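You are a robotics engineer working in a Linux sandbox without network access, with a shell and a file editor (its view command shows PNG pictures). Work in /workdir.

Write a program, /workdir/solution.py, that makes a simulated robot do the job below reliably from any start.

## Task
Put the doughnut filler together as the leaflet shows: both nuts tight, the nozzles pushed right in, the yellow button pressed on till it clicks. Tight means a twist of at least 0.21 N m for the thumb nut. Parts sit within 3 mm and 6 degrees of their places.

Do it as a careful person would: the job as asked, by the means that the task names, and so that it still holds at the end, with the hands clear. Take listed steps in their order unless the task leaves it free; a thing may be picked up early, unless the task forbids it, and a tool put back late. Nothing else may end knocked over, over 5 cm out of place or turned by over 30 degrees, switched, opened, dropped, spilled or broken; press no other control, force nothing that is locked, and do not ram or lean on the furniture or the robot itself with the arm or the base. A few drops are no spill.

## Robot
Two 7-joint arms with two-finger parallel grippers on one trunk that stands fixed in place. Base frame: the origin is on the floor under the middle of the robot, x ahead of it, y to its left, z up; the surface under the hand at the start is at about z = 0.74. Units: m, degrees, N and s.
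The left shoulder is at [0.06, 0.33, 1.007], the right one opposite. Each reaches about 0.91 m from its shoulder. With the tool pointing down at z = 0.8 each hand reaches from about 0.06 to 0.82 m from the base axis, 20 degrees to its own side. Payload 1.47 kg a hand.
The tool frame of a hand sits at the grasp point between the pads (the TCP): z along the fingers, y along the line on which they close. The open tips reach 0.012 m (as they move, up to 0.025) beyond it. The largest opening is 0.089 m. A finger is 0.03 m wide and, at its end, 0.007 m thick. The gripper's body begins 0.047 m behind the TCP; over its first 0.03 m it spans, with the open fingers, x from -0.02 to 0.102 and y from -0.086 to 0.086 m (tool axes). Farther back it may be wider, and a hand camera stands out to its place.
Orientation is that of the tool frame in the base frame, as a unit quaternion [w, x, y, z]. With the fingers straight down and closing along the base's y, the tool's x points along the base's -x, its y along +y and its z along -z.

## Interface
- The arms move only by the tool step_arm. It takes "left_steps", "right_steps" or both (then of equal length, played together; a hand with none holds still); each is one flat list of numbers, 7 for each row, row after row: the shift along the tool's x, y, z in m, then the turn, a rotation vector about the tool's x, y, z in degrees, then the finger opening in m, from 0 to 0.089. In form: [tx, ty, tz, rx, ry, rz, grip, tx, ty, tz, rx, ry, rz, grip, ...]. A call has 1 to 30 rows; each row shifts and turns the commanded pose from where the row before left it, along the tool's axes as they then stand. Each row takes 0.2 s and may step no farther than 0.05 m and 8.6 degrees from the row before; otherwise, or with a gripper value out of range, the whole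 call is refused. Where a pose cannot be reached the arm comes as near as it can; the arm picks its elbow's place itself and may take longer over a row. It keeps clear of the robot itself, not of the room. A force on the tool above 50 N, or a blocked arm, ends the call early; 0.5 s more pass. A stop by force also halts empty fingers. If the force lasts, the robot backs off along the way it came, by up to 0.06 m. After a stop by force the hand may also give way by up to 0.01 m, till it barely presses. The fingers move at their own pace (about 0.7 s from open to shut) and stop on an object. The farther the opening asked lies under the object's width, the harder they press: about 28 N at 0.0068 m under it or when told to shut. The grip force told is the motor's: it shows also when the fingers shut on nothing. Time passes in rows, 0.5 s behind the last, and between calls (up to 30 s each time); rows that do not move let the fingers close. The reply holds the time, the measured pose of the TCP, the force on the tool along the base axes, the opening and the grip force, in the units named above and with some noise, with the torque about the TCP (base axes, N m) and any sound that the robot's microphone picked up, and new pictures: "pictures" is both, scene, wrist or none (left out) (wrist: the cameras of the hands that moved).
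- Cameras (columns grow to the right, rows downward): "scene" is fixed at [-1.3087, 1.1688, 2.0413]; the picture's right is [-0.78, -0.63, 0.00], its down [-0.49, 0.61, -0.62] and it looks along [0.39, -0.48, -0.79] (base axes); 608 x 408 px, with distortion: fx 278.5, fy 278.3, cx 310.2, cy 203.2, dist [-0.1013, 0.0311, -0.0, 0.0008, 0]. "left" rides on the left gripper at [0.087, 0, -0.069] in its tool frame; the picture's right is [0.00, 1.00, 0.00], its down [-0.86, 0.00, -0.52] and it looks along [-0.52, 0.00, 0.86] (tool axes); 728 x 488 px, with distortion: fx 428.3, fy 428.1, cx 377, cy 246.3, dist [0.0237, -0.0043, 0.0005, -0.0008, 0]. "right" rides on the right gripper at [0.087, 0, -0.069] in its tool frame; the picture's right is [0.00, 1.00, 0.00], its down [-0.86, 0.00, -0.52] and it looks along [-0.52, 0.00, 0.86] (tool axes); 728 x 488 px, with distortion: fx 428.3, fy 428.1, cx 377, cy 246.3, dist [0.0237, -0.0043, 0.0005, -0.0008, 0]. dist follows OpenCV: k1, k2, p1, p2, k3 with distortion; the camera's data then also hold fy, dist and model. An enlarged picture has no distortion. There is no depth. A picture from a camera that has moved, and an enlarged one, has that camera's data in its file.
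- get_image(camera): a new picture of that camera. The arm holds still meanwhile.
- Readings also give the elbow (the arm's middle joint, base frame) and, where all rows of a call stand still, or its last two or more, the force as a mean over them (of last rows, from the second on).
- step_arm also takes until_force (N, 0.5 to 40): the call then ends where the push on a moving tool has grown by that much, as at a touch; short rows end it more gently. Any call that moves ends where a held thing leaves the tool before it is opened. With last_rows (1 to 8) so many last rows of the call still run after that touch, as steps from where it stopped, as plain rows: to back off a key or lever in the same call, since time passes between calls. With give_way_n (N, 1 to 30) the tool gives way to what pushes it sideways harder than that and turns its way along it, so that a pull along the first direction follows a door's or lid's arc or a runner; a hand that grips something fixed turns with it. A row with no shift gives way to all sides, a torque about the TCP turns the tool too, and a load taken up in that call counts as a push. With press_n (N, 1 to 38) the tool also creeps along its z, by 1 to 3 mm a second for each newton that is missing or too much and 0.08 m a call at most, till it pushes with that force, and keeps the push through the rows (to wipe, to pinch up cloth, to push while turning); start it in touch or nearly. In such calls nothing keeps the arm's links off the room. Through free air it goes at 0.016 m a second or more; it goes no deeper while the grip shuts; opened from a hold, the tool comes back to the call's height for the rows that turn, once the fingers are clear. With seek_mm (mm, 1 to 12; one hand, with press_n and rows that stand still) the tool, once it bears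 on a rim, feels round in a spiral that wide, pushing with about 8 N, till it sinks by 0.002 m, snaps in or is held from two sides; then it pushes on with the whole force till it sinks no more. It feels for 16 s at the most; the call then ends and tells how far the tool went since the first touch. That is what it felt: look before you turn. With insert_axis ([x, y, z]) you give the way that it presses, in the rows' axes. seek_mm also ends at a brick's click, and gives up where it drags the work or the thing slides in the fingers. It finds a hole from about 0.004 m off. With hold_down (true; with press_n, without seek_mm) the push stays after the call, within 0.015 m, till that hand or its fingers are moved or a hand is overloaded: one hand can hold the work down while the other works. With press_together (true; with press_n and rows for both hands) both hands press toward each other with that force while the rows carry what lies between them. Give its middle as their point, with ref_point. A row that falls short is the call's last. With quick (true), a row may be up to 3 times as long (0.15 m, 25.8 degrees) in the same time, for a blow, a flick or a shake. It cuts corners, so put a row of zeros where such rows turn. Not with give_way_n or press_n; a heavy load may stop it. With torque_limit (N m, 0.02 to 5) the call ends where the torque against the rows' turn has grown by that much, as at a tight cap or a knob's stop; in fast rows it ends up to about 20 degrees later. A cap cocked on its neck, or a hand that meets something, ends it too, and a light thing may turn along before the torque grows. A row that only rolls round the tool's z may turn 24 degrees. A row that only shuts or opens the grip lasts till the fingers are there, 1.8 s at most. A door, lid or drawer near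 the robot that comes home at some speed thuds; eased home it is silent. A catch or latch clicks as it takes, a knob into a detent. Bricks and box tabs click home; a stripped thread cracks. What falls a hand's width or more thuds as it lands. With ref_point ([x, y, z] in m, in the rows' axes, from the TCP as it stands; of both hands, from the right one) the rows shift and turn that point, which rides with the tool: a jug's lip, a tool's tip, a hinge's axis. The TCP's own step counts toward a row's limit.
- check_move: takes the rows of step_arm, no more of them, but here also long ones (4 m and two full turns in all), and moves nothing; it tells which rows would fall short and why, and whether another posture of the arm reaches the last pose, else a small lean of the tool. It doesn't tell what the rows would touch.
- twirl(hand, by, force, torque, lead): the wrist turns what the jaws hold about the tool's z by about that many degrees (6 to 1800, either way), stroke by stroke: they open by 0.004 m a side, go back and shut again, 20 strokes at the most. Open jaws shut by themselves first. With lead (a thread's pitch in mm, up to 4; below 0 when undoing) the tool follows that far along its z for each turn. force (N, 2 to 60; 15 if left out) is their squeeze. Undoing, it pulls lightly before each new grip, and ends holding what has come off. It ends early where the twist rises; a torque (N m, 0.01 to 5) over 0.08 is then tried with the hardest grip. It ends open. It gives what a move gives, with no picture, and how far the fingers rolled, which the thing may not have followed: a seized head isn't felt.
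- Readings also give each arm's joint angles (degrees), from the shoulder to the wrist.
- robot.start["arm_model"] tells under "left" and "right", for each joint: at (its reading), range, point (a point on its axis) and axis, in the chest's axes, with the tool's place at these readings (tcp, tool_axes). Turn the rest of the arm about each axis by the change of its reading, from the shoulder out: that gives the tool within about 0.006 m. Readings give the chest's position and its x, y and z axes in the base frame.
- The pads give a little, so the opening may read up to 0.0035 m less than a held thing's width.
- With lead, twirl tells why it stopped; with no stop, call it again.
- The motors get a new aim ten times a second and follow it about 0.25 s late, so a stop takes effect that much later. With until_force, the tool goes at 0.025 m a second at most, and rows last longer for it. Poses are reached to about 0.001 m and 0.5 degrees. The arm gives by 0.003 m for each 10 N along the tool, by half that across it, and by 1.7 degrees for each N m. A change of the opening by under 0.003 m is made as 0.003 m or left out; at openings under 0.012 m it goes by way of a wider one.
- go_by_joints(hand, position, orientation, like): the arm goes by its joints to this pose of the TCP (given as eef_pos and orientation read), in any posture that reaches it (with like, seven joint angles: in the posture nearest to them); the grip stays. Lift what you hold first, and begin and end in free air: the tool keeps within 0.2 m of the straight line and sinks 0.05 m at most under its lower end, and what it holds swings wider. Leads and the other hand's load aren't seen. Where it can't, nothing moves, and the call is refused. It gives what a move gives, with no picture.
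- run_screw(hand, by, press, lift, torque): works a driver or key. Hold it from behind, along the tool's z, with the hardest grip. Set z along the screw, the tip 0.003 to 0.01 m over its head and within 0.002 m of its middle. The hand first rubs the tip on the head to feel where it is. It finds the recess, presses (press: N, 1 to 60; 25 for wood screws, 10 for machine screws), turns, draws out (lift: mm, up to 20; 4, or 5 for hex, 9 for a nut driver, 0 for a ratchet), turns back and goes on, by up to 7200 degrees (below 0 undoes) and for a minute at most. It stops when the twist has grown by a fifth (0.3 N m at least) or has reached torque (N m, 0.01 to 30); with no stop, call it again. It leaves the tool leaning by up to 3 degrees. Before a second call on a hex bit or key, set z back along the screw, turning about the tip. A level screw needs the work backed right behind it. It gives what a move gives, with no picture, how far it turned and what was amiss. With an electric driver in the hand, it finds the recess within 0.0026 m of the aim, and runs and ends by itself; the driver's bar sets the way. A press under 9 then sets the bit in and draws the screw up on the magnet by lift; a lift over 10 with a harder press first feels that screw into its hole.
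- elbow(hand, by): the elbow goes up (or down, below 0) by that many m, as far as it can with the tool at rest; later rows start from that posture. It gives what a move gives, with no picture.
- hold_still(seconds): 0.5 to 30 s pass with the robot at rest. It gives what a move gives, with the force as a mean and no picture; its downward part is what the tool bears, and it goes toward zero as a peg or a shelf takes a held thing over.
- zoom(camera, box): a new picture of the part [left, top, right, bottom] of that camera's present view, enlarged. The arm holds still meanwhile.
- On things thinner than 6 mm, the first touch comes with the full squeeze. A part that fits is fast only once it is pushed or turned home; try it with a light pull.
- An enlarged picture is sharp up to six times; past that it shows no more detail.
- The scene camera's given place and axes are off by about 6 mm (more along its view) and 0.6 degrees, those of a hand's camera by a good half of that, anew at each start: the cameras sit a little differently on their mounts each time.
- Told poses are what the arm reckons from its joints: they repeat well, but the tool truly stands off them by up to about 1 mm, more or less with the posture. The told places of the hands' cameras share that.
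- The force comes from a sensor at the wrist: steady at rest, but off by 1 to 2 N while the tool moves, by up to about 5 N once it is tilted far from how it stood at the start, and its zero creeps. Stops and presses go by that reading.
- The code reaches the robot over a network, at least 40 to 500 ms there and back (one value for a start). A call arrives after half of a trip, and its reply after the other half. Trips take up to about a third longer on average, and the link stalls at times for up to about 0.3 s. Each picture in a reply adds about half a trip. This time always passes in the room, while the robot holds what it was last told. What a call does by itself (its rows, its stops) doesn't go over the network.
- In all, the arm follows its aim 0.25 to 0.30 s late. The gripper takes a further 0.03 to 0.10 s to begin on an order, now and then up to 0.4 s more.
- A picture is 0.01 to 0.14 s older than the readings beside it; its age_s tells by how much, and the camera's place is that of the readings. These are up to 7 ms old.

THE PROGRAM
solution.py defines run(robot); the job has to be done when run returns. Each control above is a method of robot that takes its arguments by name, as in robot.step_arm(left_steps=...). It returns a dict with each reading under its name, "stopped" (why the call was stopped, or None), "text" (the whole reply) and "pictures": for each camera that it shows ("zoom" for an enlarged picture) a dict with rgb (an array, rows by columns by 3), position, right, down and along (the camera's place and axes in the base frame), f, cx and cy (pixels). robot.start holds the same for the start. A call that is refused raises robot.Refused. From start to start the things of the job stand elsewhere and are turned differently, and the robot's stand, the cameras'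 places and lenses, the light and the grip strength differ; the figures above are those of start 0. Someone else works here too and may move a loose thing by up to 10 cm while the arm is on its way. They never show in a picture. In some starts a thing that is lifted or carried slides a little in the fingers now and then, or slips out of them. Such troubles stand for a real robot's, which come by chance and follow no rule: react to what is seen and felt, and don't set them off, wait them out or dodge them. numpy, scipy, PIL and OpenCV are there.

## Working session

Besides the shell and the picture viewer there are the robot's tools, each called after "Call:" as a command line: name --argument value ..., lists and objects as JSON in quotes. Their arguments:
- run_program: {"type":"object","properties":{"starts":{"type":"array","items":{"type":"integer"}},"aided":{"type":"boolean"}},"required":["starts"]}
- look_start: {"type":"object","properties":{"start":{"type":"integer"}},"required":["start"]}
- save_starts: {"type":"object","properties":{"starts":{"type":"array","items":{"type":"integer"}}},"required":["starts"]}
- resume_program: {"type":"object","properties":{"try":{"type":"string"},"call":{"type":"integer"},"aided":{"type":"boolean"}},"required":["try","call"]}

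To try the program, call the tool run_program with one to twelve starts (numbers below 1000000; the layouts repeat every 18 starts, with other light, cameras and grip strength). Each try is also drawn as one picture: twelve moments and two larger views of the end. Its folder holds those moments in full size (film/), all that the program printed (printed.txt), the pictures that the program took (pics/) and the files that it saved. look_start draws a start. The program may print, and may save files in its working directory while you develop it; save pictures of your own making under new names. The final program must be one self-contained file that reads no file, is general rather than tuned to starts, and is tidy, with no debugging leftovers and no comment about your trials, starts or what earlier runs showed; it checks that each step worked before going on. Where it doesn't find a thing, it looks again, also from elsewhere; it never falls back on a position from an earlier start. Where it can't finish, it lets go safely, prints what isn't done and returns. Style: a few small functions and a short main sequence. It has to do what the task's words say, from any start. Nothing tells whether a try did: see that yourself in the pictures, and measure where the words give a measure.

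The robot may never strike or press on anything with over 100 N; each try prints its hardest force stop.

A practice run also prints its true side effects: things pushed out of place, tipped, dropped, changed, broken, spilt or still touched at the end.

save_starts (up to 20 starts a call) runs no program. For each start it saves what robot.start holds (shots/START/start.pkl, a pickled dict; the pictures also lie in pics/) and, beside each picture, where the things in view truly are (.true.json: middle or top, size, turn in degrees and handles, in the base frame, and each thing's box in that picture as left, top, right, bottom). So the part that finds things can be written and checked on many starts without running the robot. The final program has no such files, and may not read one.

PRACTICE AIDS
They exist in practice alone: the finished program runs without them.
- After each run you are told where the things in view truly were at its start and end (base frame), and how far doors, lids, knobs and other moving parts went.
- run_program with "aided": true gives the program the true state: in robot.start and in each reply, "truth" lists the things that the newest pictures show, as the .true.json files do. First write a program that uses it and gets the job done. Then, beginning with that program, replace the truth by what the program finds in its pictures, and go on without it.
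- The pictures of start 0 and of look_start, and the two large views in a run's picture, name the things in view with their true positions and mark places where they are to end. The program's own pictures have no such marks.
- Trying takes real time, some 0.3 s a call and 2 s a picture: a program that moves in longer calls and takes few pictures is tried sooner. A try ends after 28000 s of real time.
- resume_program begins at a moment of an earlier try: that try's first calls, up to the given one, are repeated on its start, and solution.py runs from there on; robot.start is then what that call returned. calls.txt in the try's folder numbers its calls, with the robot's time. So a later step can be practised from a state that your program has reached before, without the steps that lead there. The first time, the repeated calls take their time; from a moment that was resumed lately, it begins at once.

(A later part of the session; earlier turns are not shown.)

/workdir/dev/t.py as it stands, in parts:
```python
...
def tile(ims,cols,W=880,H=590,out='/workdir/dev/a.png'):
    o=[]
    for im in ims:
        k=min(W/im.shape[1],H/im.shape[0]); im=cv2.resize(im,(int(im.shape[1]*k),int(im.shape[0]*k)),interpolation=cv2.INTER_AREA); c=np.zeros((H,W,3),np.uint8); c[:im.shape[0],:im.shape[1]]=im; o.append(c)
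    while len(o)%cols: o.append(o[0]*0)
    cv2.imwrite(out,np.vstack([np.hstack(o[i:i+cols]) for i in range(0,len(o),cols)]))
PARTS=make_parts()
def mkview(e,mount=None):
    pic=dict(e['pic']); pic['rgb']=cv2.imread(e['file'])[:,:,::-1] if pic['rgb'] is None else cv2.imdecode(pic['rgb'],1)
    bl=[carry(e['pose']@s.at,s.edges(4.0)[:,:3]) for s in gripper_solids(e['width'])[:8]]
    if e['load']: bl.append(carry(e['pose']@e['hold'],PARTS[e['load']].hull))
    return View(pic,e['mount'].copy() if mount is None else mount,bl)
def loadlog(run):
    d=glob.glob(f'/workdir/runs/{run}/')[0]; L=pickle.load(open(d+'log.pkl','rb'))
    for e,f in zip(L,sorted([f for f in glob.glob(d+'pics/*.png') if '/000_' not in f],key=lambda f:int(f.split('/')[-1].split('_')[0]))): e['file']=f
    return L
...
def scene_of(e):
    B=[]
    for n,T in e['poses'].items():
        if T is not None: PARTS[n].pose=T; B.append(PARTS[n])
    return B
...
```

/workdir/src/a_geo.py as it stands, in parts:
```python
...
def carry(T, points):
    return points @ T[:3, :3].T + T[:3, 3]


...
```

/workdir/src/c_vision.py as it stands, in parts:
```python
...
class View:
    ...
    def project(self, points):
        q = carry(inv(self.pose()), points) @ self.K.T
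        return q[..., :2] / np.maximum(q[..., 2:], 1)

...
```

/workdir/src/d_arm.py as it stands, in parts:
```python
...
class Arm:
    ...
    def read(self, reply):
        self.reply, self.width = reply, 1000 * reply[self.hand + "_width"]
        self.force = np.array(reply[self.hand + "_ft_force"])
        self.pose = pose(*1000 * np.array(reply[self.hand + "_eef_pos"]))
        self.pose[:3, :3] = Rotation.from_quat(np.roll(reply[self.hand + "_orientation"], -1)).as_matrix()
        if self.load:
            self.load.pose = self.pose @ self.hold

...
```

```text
[531 1405s]   lowered True short 17.0 off [ 0.03  0.53  0.   -0.25 -0.06  0.3 ] [ 0.8 -0.4 -0.8] [0.11, 0.1, -0.01] 
[532 1409s]   sought True short 2.0 off [ 0.34  0.26  0.01 -0.25 -0.37  0.14] [ 0.9 -0.5 -2.3] [0.06, 0.22, -0.02] 
[533 1411s]   lowered True short 2.0 off [ 0.31  0.48  0.   -0.25 -0.42  0.24] [ 1.  -0.5 -2.4] [0.07, 0.21, -0.02] 
[536 1414s]   machine view [130] q 0.46 moved [ 0.23 -0.1  -0.26 -0.03]
[536 1414s]   placed view [130] q 0.76 misfit [1.   2.87 0.26]
[543 1427s]   machine view [130, 131, 132, 133] q 0.56 moved [-0.04  0.47  0.96  0.02]
[543 1427s]   placed view [130, 131, 132, 133] q 0.61 misfit [0.84 1.72 0.37]
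[543 1427s] == lid 21:59:01 cpu 249
[546 1435s] pick lid right lean 15 view 134 q 0.39 moved [1.3  2.36 0.   0.   0.   0.  ]
[549 1439s]   gripped 27.5 25.2 force [ 0.7 -0.5 -0.8] off [ 0.51 -0.09 -0.79  0.13  0.12 -0.  ]
[550 1440s]   held view 135 q 0.43 side [-0.   -0.51 -0.    0.09 -0.    0.  ] seen [ 0.74  0.19 -1.97 -0.03 -0.56 -0.15]
[551 1442s]   lifted 27.5 force [ 0.8 -0.5 -1.6]
[553 1447s]   carried [102. 102. 162. 237. 312. 312. 312. 318.] off 0.7 None [35.3 30.5  4.7 65.2 -3.9 69.6  5.4]
[554 1448s]   machine view [136] q 0.55 moved [ 0.16 -0.74  0.76 -0.38]
[554 1448s]   host q nan moved [ 0.  0.  0. -0.]
[554 1448s]   hold view 136 q 0.30 0.43 slid 0.9 [-0.32 -0.04  0.71  0.02 -0.07  0.06]
[556 1452s]   lowered False short -0.5 off [ 0.34  0.13  0.09 -0.32 -0.01 -0.06] [1.1 0.2 0.9] [0.15, 0.11, 0.02] 
[559 1455s]   machine view [137] q 0.20 moved [-0.09  0.9  -0.11  0.25]
lid: the filler is not where it was
[559 1455s]   SETBACK [596.5   90.71 989.6  -70.68  -0.     0.  ]
[569 1478s]   truth base [547.  76. 804.] -115.0 0 dist 1
[569 1478s]   SEEDED base [138, 139, 140] q 0.38 [ 546.41   76.41  740.5  -114.9     0.      0.  ] tilt 0 dc [-0.59  0.41 -0.  ] clear -0.0
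[576 1494s]   truth lid [ 597.   90. 1007.] -69.0 0 dist 1
[576 1494s]   SEEDED lid [141, 142, 143] q 0.25 [597.37  90.27 988.5    0.    -0.    -0.  ] tilt 0 dc [0.37 0.27 0.  ] clear -3.3
[576 1494s] == end 22:00:00 cpu 251

start 32: the program ran to its end; ended at 1527 s after 597 calls; force stops 0; side effects: pump nut1 on the floor; picture: runs/018_start32/film.png
truly, at the start (base frame, m): doughnut filler base middle [0.545, 0.025, 0.804], turned -29.0 degrees; drip pan middle [0.41, -0.213, 0.772], turned -89.0 degrees; pump block middle [0.624, 0.312, 0.783], turned -93.0 degrees; red valve middle [0.416, -0.343, 0.775], turned -89.0 degrees; green sleeve middle [0.491, -0.341, 0.778], turned -89.0 degrees; gasket middle [0.436, 0.321, 0.771], turned -93.0 degrees; head plate middle [0.528, 0.317, 0.782], turned -93.0 degrees; custard hopper middle [0.657, -0.461, 0.781], turned 177.0 degrees; hopper lid middle [0.642, -0.188, 0.78], turned -89.0 degrees; plunger middle [0.55, -0.29, 0.792], turned -89.0 degrees; filling nozzle middle [0.707, 0.378, 0.779], turned -3.0 degrees; filling nozzle middle [0.701, 0.25, 0.779], turned -3.0 degrees; thumb nut middle [0.487, -0.171, 0.77], turned -89.0 degrees; thumb nut middle [0.489, -0.246, 0.77], turned -89.0 degrees; plunger button middle [0.546, -0.21, 0.776], turned -89.0 degrees; drying board middle [0.539, -0.26, 0.751], turned -89.0 degrees
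truly, at the end (base frame, m): doughnut filler base middle [0.545, 0.025, 0.804], turned -29.0 degrees; drip pan middle [0.525, -0.01, 0.778], turned 151.0 degrees; pump block middle [0.564, 0.061, 0.821], turned -29.0 degrees; green sleeve middle [0.599, 0.042, 0.842], turned -128.0 degrees; head plate middle [0.564, 0.061, 0.857], turned -29.0 degrees; custard hopper middle [0.535, 0.077, 0.924], turned -32.0 degrees; hopper lid middle [0.642, -0.188, 0.78], turned -89.0 degrees; plunger middle [0.599, 0.042, 0.874], turned -179.0 degrees; filling nozzle middle [0.566, -0.001, 0.812], turned 147.0 degrees; filling nozzle middle [0.509, 0.029, 0.812], turned -29.0 degrees; thumb nut middle [0.467, -0.123, 0.755], turned 161.0 degrees; plunger button middle [0.599, 0.042, 0.925], turned -119.0 degrees; drying board middle [0.539, -0.26, 0.751], turned -89.0 degrees
26  2.88] [ 0.3 -0.1  1.4] [-0.03, 0.14, 0.03] 
[540 1378s]   sought False short 16.7 off [ -7.98   3.38  -2.41 -10.42   2.69   3.9 ] [ 2.5 -0.9  7.3] [0.28, 0.04, -0.04] 
[541 1379s]   go: off by 5.8
hopper: the hopper does not go on
[542 1380s]   SETBACK [525.42  69.09 882.37  42.56  -1.81   1.1 ]
[543 1381s]   carry by joints
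[549 1395s]   go: off by 41.2
[552 1398s]   go: off by 47.9
[561 1416s]   truth hopper [ 603. -481.  781.] 173.0 65 dist 51
[561 1416s]   SEEDED hopper [143, 144, 145] q 0.38 [ 612.69 -414.7   751.07  -95.95   65.37    2.52] tilt 65 dc [-0.38  0.69  0.47] clear -0.6
[564 1427s] pick hopper right lean 51 view 146 q 0.69 moved [ 0.8   0.52  1.72 -0.2  -0.01  0.43]
[567 1432s]   gripped 6.8 27.4 force [-0.2  0.   1.2] off [ 0.38 -0.01  0.51  0.18 -0.1  -0.14]
[568 1433s]   held view 147 q 0.37 side [ 0.    1.    0.   -0.83 -0.   -0.  ] seen [ 0.95  0.35  0.05  0.05 -1.35  0.09]
[569 1435s]   lifted 6.8 force [ 0.   0.5 -0.8]
[572 1445s]   carried [144. 143. 146. 151. 156. 163. 171. 209. 264. 316. 321. 324.] off 0.7 None [ -2.6  21.5  49.7  85.7 -21.3  66.2  18.8]
[573 1446s]   machine view [148] q 0.53 moved [-0.24  0.39  0.5  -0.06]
[573 1446s]   host q 0.68 moved [ 1.45  0.08 -0.    0.04]
[573 1446s]   hold view 148 q 0.34 0.64 slid 3.3 [-0.32  0.78  1.2   0.38  0.89  1.2 ]
[575 1449s]   machine view [148, 149] q 0.53 moved [ 0.12 -0.02 -0.41 -0.04]
[575 1449s]   host q 0.65 moved [ 0.28  0.03 -0.    0.  ]
[575 1449s]   hold view 149 q 0.50 0.68 slid 0.7 [0.24 0.02 0.11 0.08 0.05 0.21]
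[577 1453s]   lowered True short 18.1 off [0.02 0.16 0.01 0.06 0.09 0.01] [ 0.4  0.  -0.3] [-0.09, 0.07, 0.01] 
[578 1470s]   sought False short 15.9 off [ 3.33  2.04  0.87 -4.19 -0.18  1.73] [-2.4 -0.6  5.6] [-0.02, 0.52, 0.17] 
[579 1472s]   lowered True short 16.3 off [ 3.26  2.35  0.86 -4.41 -0.29  1.79] [-0.7  0.4 -0.1] [-0.03, 0.1, 0.04] 
[580 1485s]   sought True short 1.9 off [ 3.67 -2.28  0.87 -8.23 -0.07  0.65] [-0.1  0.5  0.8] [-0.08, 0.16, 0.01] 
[583 1489s]   machine view [150] q 0.45 moved [-0.1   0.17  0.83  0.15]
[583 1489s]   placed view [150] q 0.82 misfit [1.55 2.77 0.33]
[590 1505s]   machine view [150, 151, 152, 153] q 0.43 moved [ 0.11  0.12  0.11 -0.05]
[590 1505s]   placed view [150, 151, 152, 153] q 0.55 misfit [1.77 2.49 0.28]
hopper: the hopper does not sit in its place
[590 1505s]   SETBACK [533.8   77.94 852.27  61.45  -0.04   0.27]
[590 1505s] GAVE UP the hopper could not be dealt with
[590 1505s] == end 22:08:19 cpu 222

start 34: the program ran to its end; ended at 1053 s after 447 calls; force stops 0; side effects: none; picture: runs/018_start34/film.png
truly, at the start (base frame, m): doughnut filler base middle [0.529, 0.379, 0.804], turned 40.0 degrees; drip pan middle [0.354, 0.087, 0.772], turned -85.0 degrees; pump block middle [0.603, 0.661, 0.783], turned -91.0 degrees; red valve middle [0.368, -0.042, 0.775], turned -85.0 degrees; green sleeve middle [0.443, -0.036, 0.778], turned -85.0 degrees; gasket middle [0.415, 0.663, 0.771], turned -91.0 degrees; head plate middle [0.507, 0.662, 0.782], turned -91.0 degrees; custard hopper middle [0.596, -0.013, 0.817], turned -85.0 degrees; hopper lid middle [0.584, 0.127, 0.78], turned -85.0 degrees; plunger middle [0.498, 0.019, 0.792], turned -85.0 degrees; filling nozzle middle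 [0.684, 0.729, 0.779], turned -1.0 degrees; filling nozzle middle [0.682, 0.601, 0.779], turned -1.0 degrees; thumb nut middle [0.428, 0.134, 0.77], turned -85.0 degrees; thumb nut middle [0.435, 0.059, 0.77], turned -85.0 degrees; plunger button middle [0.489, 0.099, 0.776], turned -85.0 degrees; drying board middle [0.486, 0.048, 0.751], turned -85.0 degrees
truly, at the end (base frame, m): doughnut filler base middle [0.528, 0.379, 0.804], turned 40.0 degrees; drip pan middle [0.554, 0.347, 0.778], turned 40.0 degrees; pump block middle [0.503, 0.411, 0.821], turned 40.0 degrees; green sleeve middle [0.533, 0.436, 0.842], turned 100.0 degrees; gasket middle [0.485, 0.461, 0.759], turned 40.0 degrees; head plate middle [0.467, 0.492, 0.755], turned 36.0 degrees; custard hopper middle [0.596, -0.013, 0.817], turned -85.0 degrees; hopper lid middle [0.584, 0.127, 0.78], turned -85.0 degrees; plunger middle [0.533, 0.436, 0.874], turned 143.0 degrees; filling nozzle middle [0.561, 0.389, 0.812], turned 41.0 degrees; filling nozzle middle [0.512, 0.348, 0.812], turned 39.0 degrees; thumb nut middle [0.443, 0.36, 0.875], turned 39.0 degrees; thumb nut middle [0.563, 0.46, 0.875], turned -110.0 degrees; plunger button middle [0.538, 0.339, 0.791], turned -82.0 degrees; drying board middle [0.543, 0.662, 0.761], turned -91.0 degrees; drying board middle [0.486, 0.048, 0.751], turned -85.0 degrees
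817s]   hold view 114 q 0.26 0.55 slid 1.2 [-0.74 -0.43  0.77  0.01  0.51  0.13]
[395 823s]   lowered False short -0.4 off [-0.34 -0.13  0.    0.14  0.11 -0.29] [-1.7 -0.4  3.2] [0.08, 0.01, 0.01] 
[398 826s]   machine view [115] q 0.49 moved [-0.43 -0.04  0.83  0.11]
[398 826s]   placed view [115] q 0.60 misfit [ 0.18 -0.59  0.19]
[398 826s] == button 21:36:51 cpu 100
[402 834s] pick button left lean 0 view 116 q 0.36 moved [-0.09  1.53 -0.   -0.    0.    0.  ]
[405 839s]   gripped 37.6 22.3 force [-0.4 -0.2  0. ] off [-0.03 -0.19 -0.12  0.2  -0.07  0.25]
[406 840s]   held view 117 q 0.35 side [-0.   -0.58 -0.   -0.   -0.   -0.  ] seen [-1.53  0.12  1.84 -0.   -2.7  -0.07]
[407 842s]   lifted 37.6 force [-0.2 -0.1 -0.3]
[409 846s]   TEST DROP button at 19/22 [ 526.71  388.4   938.1  -132.81   -0.27    0.03]
button: the button slipped out of the fingers (test)
[410 848s]   SETBACK [ 526.71  388.4   938.1  -132.81   -0.27    0.03]
[418 864s]   truth button [538. 339. 791.] -82.0 85 dist 51
[418 864s]   SEEDED button [118, 119, 120] q 0.56 [ 552.47  342.73  789.09 -145.47   88.22   18.43] tilt 85 dc [ 1.02 -0.15 -1.5 ] clear 1.4
button: no hand can bring the button to its place
[418 864s]   SETBACK [ 552.47  342.73  789.09 -145.47   88.22   18.43]
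[425 911s]   truth button [538. 339. 791.] -82.0 85 dist 1
[425 911s]   SEEDED button [121, 122, 123] q 0.52 [ 552.15  342.75  789.41 -158.9    86.52    4.95] tilt 85 dc [ 0.73 -0.13 -0.75] clear 2.2
button: no hand can bring the button to its place
[425 911s]   SETBACK [ 552.15  342.75  789.41 -158.9    86.52    4.95]
[425 911s] GAVE UP the button could not be dealt with
[425 911s] == hopper 21:47:15 cpu 433
hopper: no hand can bring the hopper to its place
[425 911s]   SETBACK [596.07 -12.87 744.   -85.1   -0.     0.  ]
[433 959s]   truth hopper [596. -13. 817.] -85.0 0 dist 0
[433 959s]   SEEDED hopper [124, 125, 126] q 0.51 [596.19 -12.84 744.    -0.    -0.     0.  ] tilt 0 dc [0.19 0.16 0.  ] clear -10.0
hopper: no hand can bring the hopper to its place
[433 959s]   SETBACK [596.19 -12.84 744.    -0.    -0.     0.  ]
[440 1005s]   truth hopper [596. -13. 817.] -85.0 0 dist 0
[440 1005s]   SEEDED hopper [127, 128, 129] q 0.52 [596.25 -12.84 744.    -0.01  -0.     0.  ] tilt 0 dc [0.25 0.16 0.  ] clear -10.0
hopper: no hand can bring the hopper to its place
[440 1005s]   SETBACK [596.25 -12.84 744.    -0.01  -0.     0.  ]
[440 1005s] GAVE UP the hopper could not be dealt with
[440 1005s] == end 21:52:05 cpu 573
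```

```bash
cd /workdir; for s in 20 21 22 23 24 25 26 27 28 30 32 34; do echo "=== $s $(grep -m1 NOTWIRL runs/018_start$s/printed.txt)"; grep -E "^[a-z]+( [12])?: |TEST DROP|GAVE|truth |CRASH" runs/018_start$s/printed.txt | grep -v "(test)" | sed -E 's/^\[([0-9]+) [0-9]+s\] +/\1 /; s/TEST DROP ([a-z 12]+) at ([0-9\/]+).*/DROP \1 \2/; s/ +/ /g; s/no hand can bring the .* to its place/NOPLAN/; s/the .* does not sit in its place/NOTSEATED/; s/GAVE UP the (.*) could not.*/GAVEUP/; s/truth [a-z]+( [12])? \[/[/' | tr '\n' ';' | cut -c1-1500; echo; done
```

```text
=== 20 [0 0s] NOTWIRL True
60 DROP block 2/20;71 [471. 265. 783.] -90.0 0 dist 2;141 DROP gasket 2/22;153 [292. 261. 771.] -90.0 0 dist 1;182 DROP plate 3/20;194 [383. 245. 782.] -91.0 0 dist 0;240 DROP nut 2 8/15;252 [ 382. -205. 777.] -100.0 0 dist 1;nozzle 1: NOTSEATED;306 [407. 13. 812.] -108.0 12 dist 1;nozzle 1: NOTSEATED;333 [407. 13. 812.] -108.0 12 dist 0;nozzle 1: NOPLAN;333 GAVEUP;343 DROP nozzle 2 9/26;354 [485. 226. 771.] -34.0 11 dist 1;nozzle 2: the nozzle 2 is not between the fingers;370 [536. 289. 771.] -35.0 12 dist 82;nozzle 2: NOTSEATED;397 GAVEUP;

=== 21 [0 0s] NOTWIRL True
62 DROP block 16/19;74 [596. -91. 809.] 178.0 0 dist 28;125 DROP sleeve 2/20;136 [ 536. -471. 778.] -89.0 0 dist 2;164 DROP gasket 3/19;176 [481. 75. 771.] -95.0 0 dist 1;246 DROP nut 2 3/16;257 [ 530. -364. 777.] -88.0 0 dist 2;nozzle 2: NOTSEATED;337 [ 565. -113. 812.] -178.0 12 dist 1;nozzle 2: NOTSEATED;364 [ 566. -113. 812.] -178.0 12 dist 1;nozzle 2: NOTSEATED;383 GAVEUP;

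=== 22 [0 0s] NOTWIRL True
112 DROP gasket 15/24;121 [581. 577. 767.] -16.0 3 dist 11;gasket: the gasket is not between the fingers;137 [582. 580. 767.] -14.0 2 dist 3;226 DROP nozzle 1 2/20;237 [794. 648. 779.] 175.0 169 dist 17;275 DROP nozzle 2 14/38;286 [720. 534. 749.] 65.0 76 dist 41;nozzle 2: NOPLAN;293 [720. 534. 749.] 65.0 76 dist 1;nozzle 2: NOPLAN;293 GAVEUP;303 DROP plunger 10/24;314 [638. 250. 810.] -51.0 0 dist 2;plunger: the plunger slipped out of the fingers;332 [638. 249. 810.] -49.0 0 dist 1;398 DROP hopper 2/24;407 [709. 68. 835.] -95.0 0 dist 13;443 DROP lid 2/24;454 [740. 194. 780.] -101.0 0 dist 1;

=== 23 [0 0s] NOTWIRL True
base: the base slipped out of the fingers;48 [654. 83. 804.] -104.0 0 dist 18;66 [623. 88. 804.] -104.0 0 dist 2;139 DROP sleeve 5/21;150 [ 644. -282. 775.] -167.0 90 dist 40;182 DROP gasket 11/19;191 [617. 209. 786.] -100.0 4 dist 1;218 DROP plate 15/18;229 [519. 184. 750.] -95.0 172 dist 151;236 [519. 184. 750.] -95.0 172 dist 32;plate: NOPLAN;243 [519. 184. 750.] -95.0 172 dist 0;plate: NOPLAN;243 GAVEUP;280 DROP nut 2 23/27;289 [626. -87. 755.] -90.0 180 dist 57;nut 2: NOPLAN;296 [626. -87. 755.] -90.0 180 dist 1;nut 2: NOPLAN;296 GAVEUP;307 DROP nozzle 1 14/18;316 [561. 174. 771.] 85.0 58 dist 74;338 [758. 355. 771.] 135.0 15 dist 11;nozzle 2: NOTSEATED;399 [603. 59. 812.] -102.0 34 dist 0;nozzle 2: NOTSEATED;424 [603. 59. 812.] -102.0 34 dist 0;nozzle 2: NOTSEATED;442 GAVEUP;453 DROP plunger 12/19;464 [937. -30. 748.] 12.0 90 dist 274;471 [937. -30. 748.] 12.0 90 dist 37;plunger: NOPLAN;478 [937. -30. 748.] 12.0 90 dist 2;plunger: NOPLAN;478 GAVEUP;

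=== 24 [0 0s] NOTWIRL True
pan: the pan slipped out of the fingers;50 [ 347. -235. 766.] -60.0 15 dist 22;pan: the pan slipped out of the fingers;71 [ 347. -229. 765.] -61.0 14 dist 6;101 DROP block 18/22;113 [420. -50. 809.] -176.0 0 dist 4;214 DROP nut 1 15/26;223 [ 444. -199. 755.] -163.0 0 dist 1;nut 1: the nut 1 is not where it was;238 [ 444. -199. 755.] -163.0 0 dist 1;nozzle 2: NOTSEATED;345 [357. -67. 812.] -174.0 12 dist 1;nozzle 2: NOTSEATED;372 [357. -67. 812.] -174.0 12 dist 0;nozzle 2: NOTSEATED;391 GAVEUP;402 DROP plunger 19/20;413 [ 392. -249. 747.] 93.0 90 dist 117;plunger: NOPLAN;420 [ 392. -249. 747.] 93.0 90 dist 1;plunger: NOPLAN;420 GAVEUP;

=== 25 [0 0s] NOTWIRL False
base: the base slipped out of the fingers;48 [656. 68. 804.] -119.0 0 dist 22;66 [627. 73. 804.] -120.0 0 dist 4;77 DROP pan 16/22;87 [572. 19. 798.] 25.0 21 dist 12;217 DROP nut 1 11/18;226 [773. -50. 755.] -170.0 180 dist 117;nut 1: NOPLAN;234 [773. -50. 755.] -170.0 180 dist 1;nut 1: NOPLAN;234 GAVEUP;268 DROP nozzle 1 2/21;279 [827. 321. 771.] -66.0 41 dist 26;nozzle 1: the fingers met something on the way to the nozzle 1;296 [829. 321. 771.] -66.0 41 dist 3;nozzle 1: the fingers met something on the way to the nozzle 1;304 GAVEUP;361 DROP button 5/16;372 [ 681. -131. 776.] -78.0 0 dist 1;button: the left hand did not arrive (out of reach);405 [641. 17. 925.] -64.0 0 dist 1;hopper: the fingers met something on the way to the hopper;428 [ 800. -298. 817.] -78.0 0 dist 1;hopper: NOTSEATED;462 [797. 65. 781.] 16.0 65 dist 118;472 DROP hopper 9/16;477 GAVEUP;

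=== 26 [0 0s] NOTWIRL False
49 [603. 90. 804.] -46.0 0 dist 9;pan: the fingers met something on the way to the pan;65 [ 570. -212. 772.] -89.0 0 dist 45;75 DROP pan 7/17;86 [ 572. -109. 772.] -73.0 0 dist 1;157 DROP sleeve 15/23;168 [654. -45. 756.] -82.0 0 dist 6;198 DROP gasket 15/17;207 [680. 198. 761.] -43.0 167 dist 76;gasket: NOPLAN;214 [680. 198. 761.] -43.0 167 dist 1;gasket: NOPLAN;214 GAVEUP;224 DROP plate 14/16;235 [714. 176. 762.] -23.0 164 dist 83;plate: NOPLAN;242 [714. 176. 762.] -23.0 164 dist 0;plate: NOPLAN;242 GAVEUP;285 DROP nut 2 3/17;296 [ 647. -166. 777.] -87.0 0 dist 1;nozzle 1: NOTSEATED;367 [572. 103. 812.] -44.0 34 dist 0;nozzle 1: NOTSEATED;394 [572. 103. 812.] -44.0 34 dist 1;nozzle 1: NOTSEATED;413 GAVEUP;424 DROP nozzle 2 8/28;435 [786. 333. 771.] 171.0 129 dist 17;button: the left hand did not arrive (out of reach);517 [661. 88. 925.] -76.0 0 dist 0;hopper: NOPLAN;537 [ 787. -419. 781.] -124.0 65 dist 138;547 DROP hopper 16/18;558 [ 692. -186. 835.] -12.0 0 dist 11;hopper: NOPLAN;558 GAVEUP;

=== 27 [0 0s] NOTWIRL False
101 DROP sleeve 18/22;110 [517. 164. 756.] -70.0 0 dist 2;sleeve: the sleeve is not where it was;123 [517. 164. 756.] -70.0 0 dist 1;150 DROP gasket 2/21;161 [451. 556. 771.] -95.0 0 dist 0;gasket: NOTSEATED;195 [552. 252. 850.] -155.0 4 dist 1;262 DROP nut 2 9/18;273 [509. 162. 755.] 114.0 180 dist 76;nut 2: NOPLAN;280 [509. 162. 755.] 114.0 180 dist 1;nut 2: NOPLAN;280 GAVEUP;344 DROP plunger 19/20;355 [603. 92. 747.] 99.0 90 dist 150;362 [603. 92. 747.] 99.0 90 dist 43;plunger: NOPLAN;369 [603. 92. 747.] 99.0 90 dist 5;plunger: NOPLAN;369 GAVEUP;

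=== 28 [0 0s] NOTWIRL False
70 DROP block 16/18;81 [683. 18. 861.] -78.0 27 dist 15;block: the block does not go on;144 [680. 15. 861.] -82.0 27 dist 10;block: NOPLAN;144 GAVEUP;

=== 30 [0 0s] NOTWIRL False
pan: the pan is not between the fingers;48 [ 486. -218. 772.] -94.0 0 dist 25;58 DROP pan 9/24;69 [501. -97. 765.] -30.0 17 dist 15;99 DROP block 17/20;110 [587. 83. 863.] -114.0 29 dist 28;139 DROP valve 7/26;150 [ 464. -258. 771.] -44.0 102 dist 47;valve: NOPLAN;157 [ 464. -258. 771.] -44.0 102 dist 1;181 [669. 371. 775.] 133.0 0 dist 1;211 DROP sleeve 20/22;220 [682. -29. 756.] -104.0 180 dist 120;244 [ 472. -197. 774.] 45.0 90 dist 1;357 DROP nut 2 12/21;368 [499. -44. 754.] -48.0 88 dist 85;nut 2: NOPLAN;375 [499. -44. 754.] -48.0 88 dist 1;nut 2: NOPLAN;375 GAVEUP;407 DROP nozzle 2 16/27;418 [595. 186. 749.] -111.0 32 dist 39;nozzle 2: NOPLAN;425 [595. 186. 749.] -111.0 32 dist 1;nozzle 2: NOPLAN;425 GAVEUP;454 DROP button 11/18;465 [ 674. -248. 779.] 16.0 65 dist 199;472 [ 674. -248. 779.] 16.0 65 dist 28;button: the right hand did not arrive (out of reach);505 [566. 23. 925.] 47.0 0 dist 1;lid: the filler is not where it was;569 [547. 76. 804.] -115.0 0 dist 1;576 [ 597. 90. 1007.] -69.0 0 dist 1;

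=== 32 [0 0s] NOTWIRL False
80 DROP valve 23/26;90 [502. -1. 785.] -18.0 0 dist 33;118 DROP sleeve 4/24;129 [ 503. -294. 778.] -69.0 0 dist 4;158 DROP gasket 10/19;167 [509. 190. 776.] -49.0 18 dist 9;230 DROP nut 1 9/18;nut 1: the nut 1 was not found;nut 1: the nut 1 was not found;279 GAVEUP;290 DROP nut 2 9/20;301 [ 468. -122. 755.] 160.0 180 dist 81;nut 2: NOPLAN;308 [ 468. -122. 755.] 160.0 180 dist 1;nut 2: NOPLAN;308 GAVEUP;347 DROP nozzle 2 23/26;356 [428. -84. 749.] 77.0 125 dist 169;364 [428. -84. 749.] 77.0 125 dist 55;nozzle 2: NOTSEATED;402 [566. -2. 812.] 146.0 124 dist 0;button: the left hand did not arrive (out of reach);469 [599. 42. 925.] -119.0 0 dist 2;hopper: the hopper is not where it was;491 [ 657. -461. 781.] 177.0 65 dist 135;hopper: the hopper does not go on;561 [ 603. -481. 781.] 173.0 65 dist 51;hopper: NOTSEATED;590 GAVEUP;

=== 34 [0 0s] NOTWIRL True
84 DROP valve 27/37;95 [452. 184. 748.] -97.0 102 dist 86;valve: NOPLAN;102 [452. 184. 748.] -97.0 102 dist 1;valve: NOPLAN;102 GAVEUP;131 DROP gasket 20/30;140 [477. 472. 760.] 29.0 36 dist 34;gasket: NOPLAN;147 [477. 472. 760.] 29.0 36 dist 1;gasket: NOPLAN;147 GAVEUP;157 DROP plate 21/24;166 [467. 492. 755.] 36.0 176 dist 62;plate: NOPLAN;173 [467. 492. 755.] 36.0 176 dist 1;plate: NOPLAN;173 GAVEUP;200 DROP nut 2 14/26;211 [501. 267. 783.] -20.0 0 dist 1;nozzle 1: NOTSEATED;263 [512. 348. 813.] 39.0 14 dist 1;nozzle 2: NOTSEATED;315 [562. 390. 812.] 41.0 34 dist 1;nozzle 2: NOTSEATED;340 [562. 390. 812.] 41.0 34 dist 0;nozzle 2: NOTSEATED;358 GAVEUP;368 DROP plunger 4/25;379 [502. 71. 810.] -61.0 0 dist 1;409 DROP button 19/22;418 [538. 339. 791.] -82.0 85 dist 51;button: NOPLAN;425 [538. 339. 791.] -82.0 85 dist 1;button: NOPLAN;425 GAVEUP;hopper: NOPLAN;433 [596. -13. 817.] -85.0 0 dist 0;hopper: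 NOPLAN;440 [596. -13. 817.] -85.0 0 dist 0;hopper: NOPLAN;440 GAVEUP;
```

```bash
cd /workdir; for s in 22 23 24 25; do echo "=== $s"; grep -B4 -A4 "slipped out of the fingers$" runs/018_start$s/printed.txt | cut -c1-190; done
```

```text
=== 22
[314 774s]   SEEDED plunger [82, 83, 84] q 0.50 [638.33 251.81 761.75  -0.    -0.     0.  ] tilt 0 dc [0.33 1.81 0.  ] clear -0.3
[317 781s] pick plunger left lean 0 view 85 q 0.68 moved [-0.6  -1.42 -0.   -0.    0.    0.  ]
[320 786s]   gripped 14.7 22.0 force [-0.6 -0.4  0.4] off [-0.02 -0.02 -0.17  0.09 -0.   -0.  ]
[321 787s]   held view 86 q 0.61 side [-0.    0.53 -0.    0.05 -0.    0.  ] seen [-0.49  0.37  0.25 -0.   -0.78  0.37]
plunger: the plunger slipped out of the fingers
[322 789s]   SETBACK [637.96 250.18 792.25  -0.05  -0.11   0.03]
[332 809s]   truth plunger [638. 249. 810.] -49.0 0 dist 1
[332 809s]   SEEDED plunger [87, 88, 89] q 0.50 [638.07 250.57 761.75  -0.    -0.     0.  ] tilt 0 dc [0.07 1.57 0.  ] clear -0.3
[335 816s] pick plunger left lean 0 view 90 q 0.68 moved [-0.46 -1.2  -0.   -0.    0.    0.  ]
=== 23
[31 77s] == survey 21:21:40 cpu 19
[31 77s] pull 60.0 room 110.14415247955756 {np.float64(0.0): 5, np.float64(20.0): 2, np.float64(40.0): 1, np.float64(60.0): 0}
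[34 114s] pick base left lean 12 view 14 q 0.56 moved [ 0.45  0.24  0.    0.02 -0.   -0.  ]
[37 118s]   gripped 58.5 28.0 force [ 1.3 -0.2  2. ] off [ 0.26  0.58 -0.23 -0.03  0.06  0.32]
base: the base slipped out of the fingers
[38 122s]   SETBACK [ 636.65   78.15  740.   -104.17    0.      0.  ]
[48 140s]   truth base [654.  83. 804.] -104.0 0 dist 18
[48 140s]   SEEDED base [15, 16, 17] q 0.68 [ 653.46   82.66  740.5  -103.91    0.     -0.  ] tilt 0 dc [-0.54 -0.34 -0.  ] clear 0.5
[48 140s] pull 20.0 room 68.65506376270368 {np.float64(0.0): 1, np.float64(20.0): 0}
=== 24
[35 118s] pick pan right lean 0 view 14 q 0.51 moved [ 0.15  0.41 -0.   -0.09  0.    0.  ]
[38 124s]   gripped 56.0 27.6 force [-0.5  0.3  0.6] off [-0.24 -0.51 -0.29  0.01  0.08  0.09]
[39 125s]   held view 15 q 0.52 side [-0.   -1.    0.   -0.82  0.   -0.  ] seen [-0.37  0.02  0.15  0.03  0.62 -0.02]
[40 127s]   lifted 56.0 force [-0.5  0.1 -0.8]
pan: the pan slipped out of the fingers
[42 131s]   SETBACK [ 345.63 -213.5   881.1   -55.38   -0.03   -0.07]
[50 151s]   truth pan [ 347. -235.  766.] -60.0 15 dist 22
[50 151s]   SEEDED pan [16, 17, 18] q 0.62 [ 346.24 -237.37  755.77  -60.12  -11.62   -9.14] tilt 15 dc [-0.38  0.15 -0.56] clear -1.0
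[54 162s] pick pan left lean 15 view 19 q 0.69 moved [-0.61  0.51  0.21  0.09 -0.02  0.02]
[57 168s]   gripped 56.0 27.1 force [-0.5  0.2  0.6] off [ 0.08 -0.16 -0.    0.14  0.12 -0.19]
[58 169s]   held view 20 q 0.59 side [ 0.    0.24 -0.    0.05 -0.   -0.  ] seen [-0.02  0.05 -0.79 -0.05  0.63  0.  ]
[59 171s]   lifted 56.0 force [-0.4 -0.2 -0.7]
pan: the pan slipped out of the fingers
[60 173s]   SETBACK [ 345.97 -237.02  841.96  -60.06  -11.45   -8.82]
[71 200s]   truth pan [ 347. -229.  765.] -61.0 14 dist 6
[71 200s]   SEEDED pan [21, 22, 23] q 0.59 [ 345.8  -231.46  754.81  -60.73  -10.87   -8.42] tilt 14 dc [-0.83 -0.12 -0.48] clear -0.7
[75 211s] pick pan left lean 14 view 24 q 0.68 moved [-1.14  0.4   0.28  0.08 -0.01  0.02]
=== 25
[31 81s] == survey 21:21:59 cpu 18
[31 81s] pull 60.0 room 72.13315900082318 {np.float64(0.0): 5, np.float64(20.0): 2, np.float64(40.0): 1, np.float64(60.0): 0}
[34 118s] pick base left lean 12 view 14 q 0.56 moved [ 0.36 -0.01  0.   -0.01 -0.    0.  ]
[37 124s]   gripped 58.4 27.5 force [ 2.7 -1.1  0.7] off [ 0.17  0.5  -0.15  0.05  0.06  0.21]
base: the base slipped out of the fingers
[38 128s]   SETBACK [ 635.33   60.72  740.   -118.52    0.      0.  ]
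[48 149s]   truth base [656.  68. 804.] -119.0 0 dist 22
[48 149s]   SEEDED base [15, 16, 17] q 0.71 [ 655.25   68.7   740.5  -119.37    0.     -0.  ] tilt 0 dc [-0.75  0.7  -0.  ] clear 0.5
[48 149s] pull 20.0 room 40.49174107551141 {np.float64(0.0): 1, np.float64(20.0): 0}
```

```bash
cd /workdir; cat > /tmp/v.py <<'E'
exec(open('/workdir/dev/t.py').read())
L=loadlog('018_start24'); ims=[]
for i in (98,99,100,101,102,103):
    e=L[i]; v=mkview(e); B=scene_of(L[101]); p=PARTS['nozzle 2']
    uv=v.project(carry(p.pose,p.hull)); a=np.maximum(uv.min(0)-20,0).astype(int); b=(uv.max(0)+20).astype(int)
    ims.append(v.rgb[a[1]:b[1],a[0]:b[0],::-1][::-1,::-1].copy())
ims=[cv2.resize(i,None,fx=5,fy=5,interpolation=cv2.INTER_CUBIC) for i in ims]
tile(ims,3,600,500)
E
python3 /tmp/v.py
```

```text
(no output)
```

View /workdir/dev/a.png

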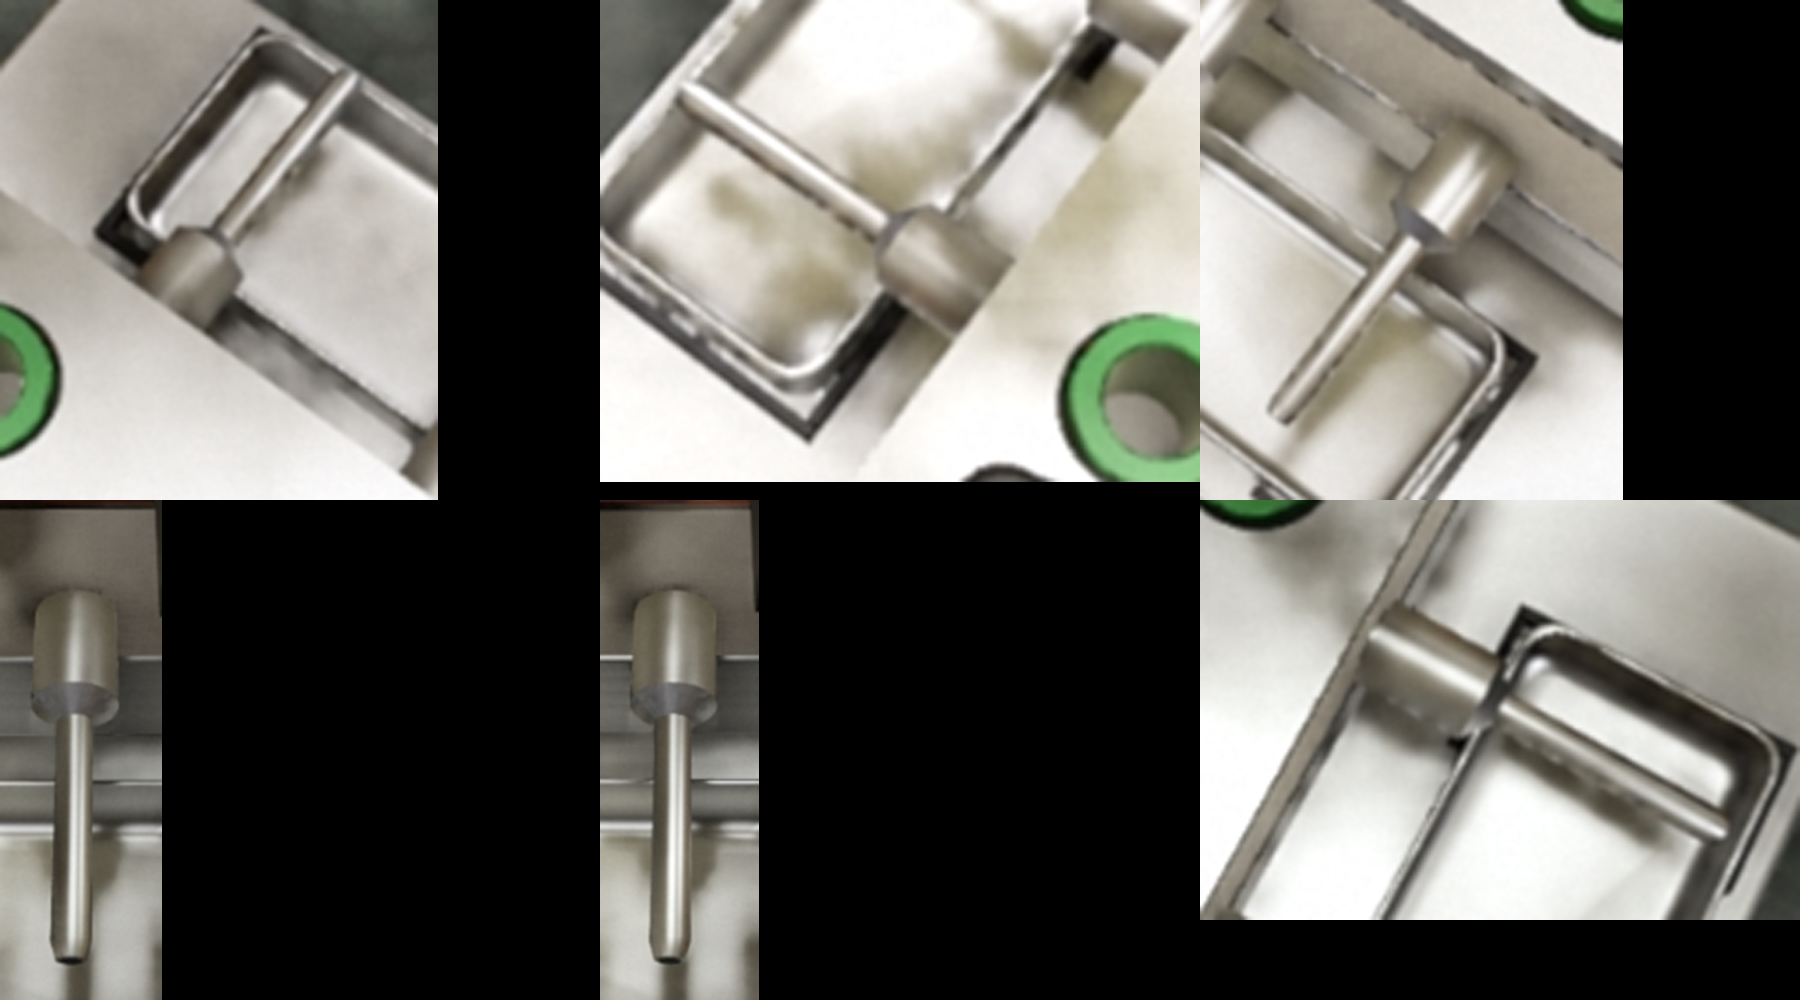

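```bash
cd /workdir; python3 -c "
import cv2; im=cv2.imread('runs/018_start21/film.png'); print(im.shape)"; ls runs/018_start21 runs/018_start21/film; cat runs/018_start21/film/*.json 2>/dev/null | head -c 1500; cat start0/pics/000_left.json | head -c 1500; ls start0 start0/pics; grep -h "pulled" runs/01[78]*/printed.txt | cut -c1-200
```

```text
(1000, 1280, 3)
runs/018_start21:
calls.txt
ckpt.pkl
film
film.png
finds.pkl
log.pkl
pics
printed.txt
solution.py

runs/018_start21/film:
00_0s.png
01_36s.png
02_63s.png
03_135s.png
04_193s.png
05_271s.png
06_335s.png
07_459s.png
08_631s.png
09_832s.png
10_923s.png
11_1044s.png
{"position": [0.3762, -0.0011, 1.171], "right": [0.0029, 1.0, 0.0021], "down": [0.8565, -0.0036, 0.5162], "along": [0.5162, 0.0002, -0.8565], "f": 428.3, "cx": 377.0, "cy": 246.3, "fy": 428.1, "dist": [0.0237, -0.0043, 0.0005, -0.0008, 0], "model": "radial", "age_s": 0.025}start0:
pics

start0/pics:
000_left.json
000_left.png
000_right.json
000_right.png
000_scene.json
000_scene.png
[54 174s]   pulled None [15.2 -0.7  0.1] 58.0 [-4.5   8.5   3.3   0.14  0.12  1.13]
[38 117s]   pulled None [12.3  3.1  0. ] 58.1 [ 3.34 11.32 -0.47  1.36 -0.62  1.44]
[55 177s]   pulled None [16.4 -0.1 -0.2] 57.7 [-4.71  9.48  4.03  0.3   0.19  1.21]
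[55 183s]   pulled None [17.5 -2.4  1.3] 57.5 [-6.85  8.01  3.74 -0.61  0.56  1.22]
[38 125s]   pulled None [12.8  3.9  0.1] 58.1 [ 2.15 13.2  -0.88  1.73 -0.41  1.87]
```

View /workdir/runs/018_start21/film.png

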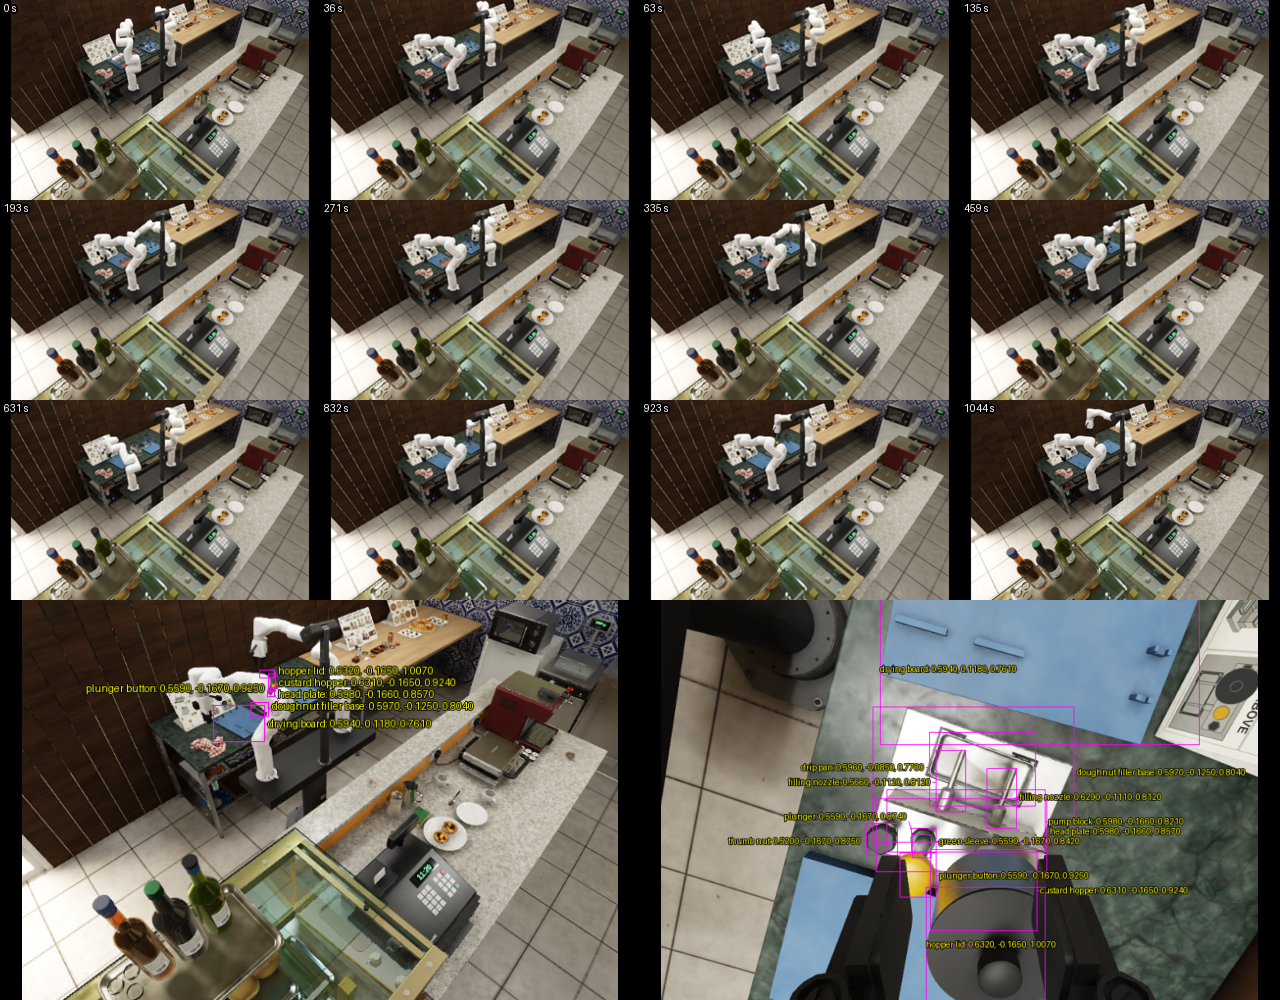

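```bash
cd /workdir; grep -h -A12 "pick nozzle" runs/017_start1[134]/printed.txt runs/018_start2[01]/printed.txt | grep -E "lowered|pushed|sought" | cut -c1-170 | head -40; grep -l -E "pull(ed)? |tug" runs/0*/printed.txt; grep -h -i -E "nozzle|push" runs/01[2-5]*/printed.txt | cut -c1-200 | head -30
```

```text
[213 713s]   lowered True short 20.7 off [-20.69  -0.45  -1.12   0.23   0.19   0.17] [ 0.8 -0.9 -0.3] [-0.02, 0.1, -0.02]
[214 720s]   sought [' first touch: [-0.0016, 0.0205, -0.0036]'] ): it sank and bears again, or is held from two sides; the commanded pose is now th []
[234 756s]   lowered True short 19.5 off [19.5   0.5  -0.3   0.19  0.41 -0.08] [ 0.5 -0.7 -0.5] [0.01, 0.07, -0.02]
[235 762s]   sought [' first touch: [-0.0003, 0.0204, -0.0034]'] ): it sank and bears again, or is held from two sides; the commanded pose is now th []
[229 782s]   lowered True short 8.2 off [ 8.19  0.27  2.02 -0.03  0.16  0.27] [ 1.2 -0.8 -3.4] [0.03, 0.05, 0.0]
[230 784s]   pushed 8  short -1.9 off [-1.9  -0.09  1.99 -0.03  0.28  0.16] [-3.5  0.4 -4.5]
[249 820s]   lowered True short 17.5 off [-17.49  -0.26   0.81  -0.11   0.04   0.26] [-0.3  0.4  0.5] [-0.01, -0.15, 0.03]
[250 824s]   sought ['the first touch: [0.018, 0.0012, 0.0002]'] ): it sank and bears again, or is held from two sides; the commanded pose is now th []
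[214 790s]   lowered False short -0.5 off [-0.53 -0.04  0.78 -0.07  0.27  0.  ] [-1.2 -3.4 -1.3] [0.02, 0.02, -0.01]
[215 791s]   pushed 8  short -0.5 off [-0.48  0.05  0.78  0.08  0.37 -0.06] [-3.3 -6.5 -1.2]
[234 834s]   lowered False short -0.4 off [ 0.4  -0.03  0.06  0.25 -0.09  0.02] [-1.  -1.8 -3.2] [-0.01, 0.07, -0.01]
[235 835s]   pushed 8  short -0.4 off [ 0.44 -0.16 -0.04  0.5  -0.35  0.04] [-2.3 -5.6 -3.8]
[287 653s]   lowered False short -0.3 off [ 0.   -0.34  0.39  0.18 -0.38 -0.2 ] [-1.6  0.2 -2.3] [0.05, 0.01, 0.0] 
[288 656s]   pushed 13  [ 0.67 -1.75  0.92] [-11.3   6.1   2.9]
[314 738s]   pushed 13  [2.58 0.1  1.19] [-14.1   1.7   4.1]
[385 939s]   lowered False short -0.7 off [-0.   -0.17  1.05  0.02 -0.03 -0.25] [-2.6  0.  -2.4] [0.15, 0.0, 0.03] 
[386 942s]   pushed 13  [ 1.19 -0.77  0.46] [-12.    5.7   2.2]
[290 586s]   lowered False short -0.8 off [ 0.    0.01  0.03 -0.19 -0.14 -0.03] [-0.4  3.1  0.4] [0.01, 0.05, 0.01] 
[291 589s]   pushed 13  [ 0.79 -1.29  0.89] [-5.3 13.2  3.2]
[317 646s]   lowered False short -0.9 off [-0.   -0.23  0.11 -0.16 -0.08  0.08] [ 0.9 -0.2 -2.5] [0.08, 0.01, 0.03] 
[318 649s]   pushed 13  [ 0.35 -1.53  0.96] [-6.6 14.   2.9]
[345 724s]   pushed 13  [ 2.94 -0.96  3.18] [-6.4 12.4  5.5]
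[372 799s]   pushed 13  [ 2.9  -0.56  2.08] [-8.8 13.7  6. ]
runs/016_start0/printed.txt
runs/016_start1/printed.txt
runs/016_start10/printed.txt
runs/016_start11/printed.txt
runs/016_start13/printed.txt
runs/016_start5/printed.txt
runs/016_start9/printed.txt
runs/017_start10/printed.txt
runs/017_start11/printed.txt
runs/017_start13/printed.txt
runs/017_start14/printed.txt
runs/017_start4/printed.txt
runs/017_start5/printed.txt
runs/017_start8/printed.txt
runs/017_start9/printed.txt
runs/018_start20/printed.txt
runs/018_start21/printed.txt
runs/018_start22/printed.txt
runs/018_start23/printed.txt
runs/018_start24/printed.txt
runs/018_start25/printed.txt
runs/018_start26/printed.txt
runs/018_start27/printed.txt
runs/018_start28/printed.txt
runs/018_start30/printed.txt
runs/018_start32/printed.txt
runs/018_start34/printed.txt
```

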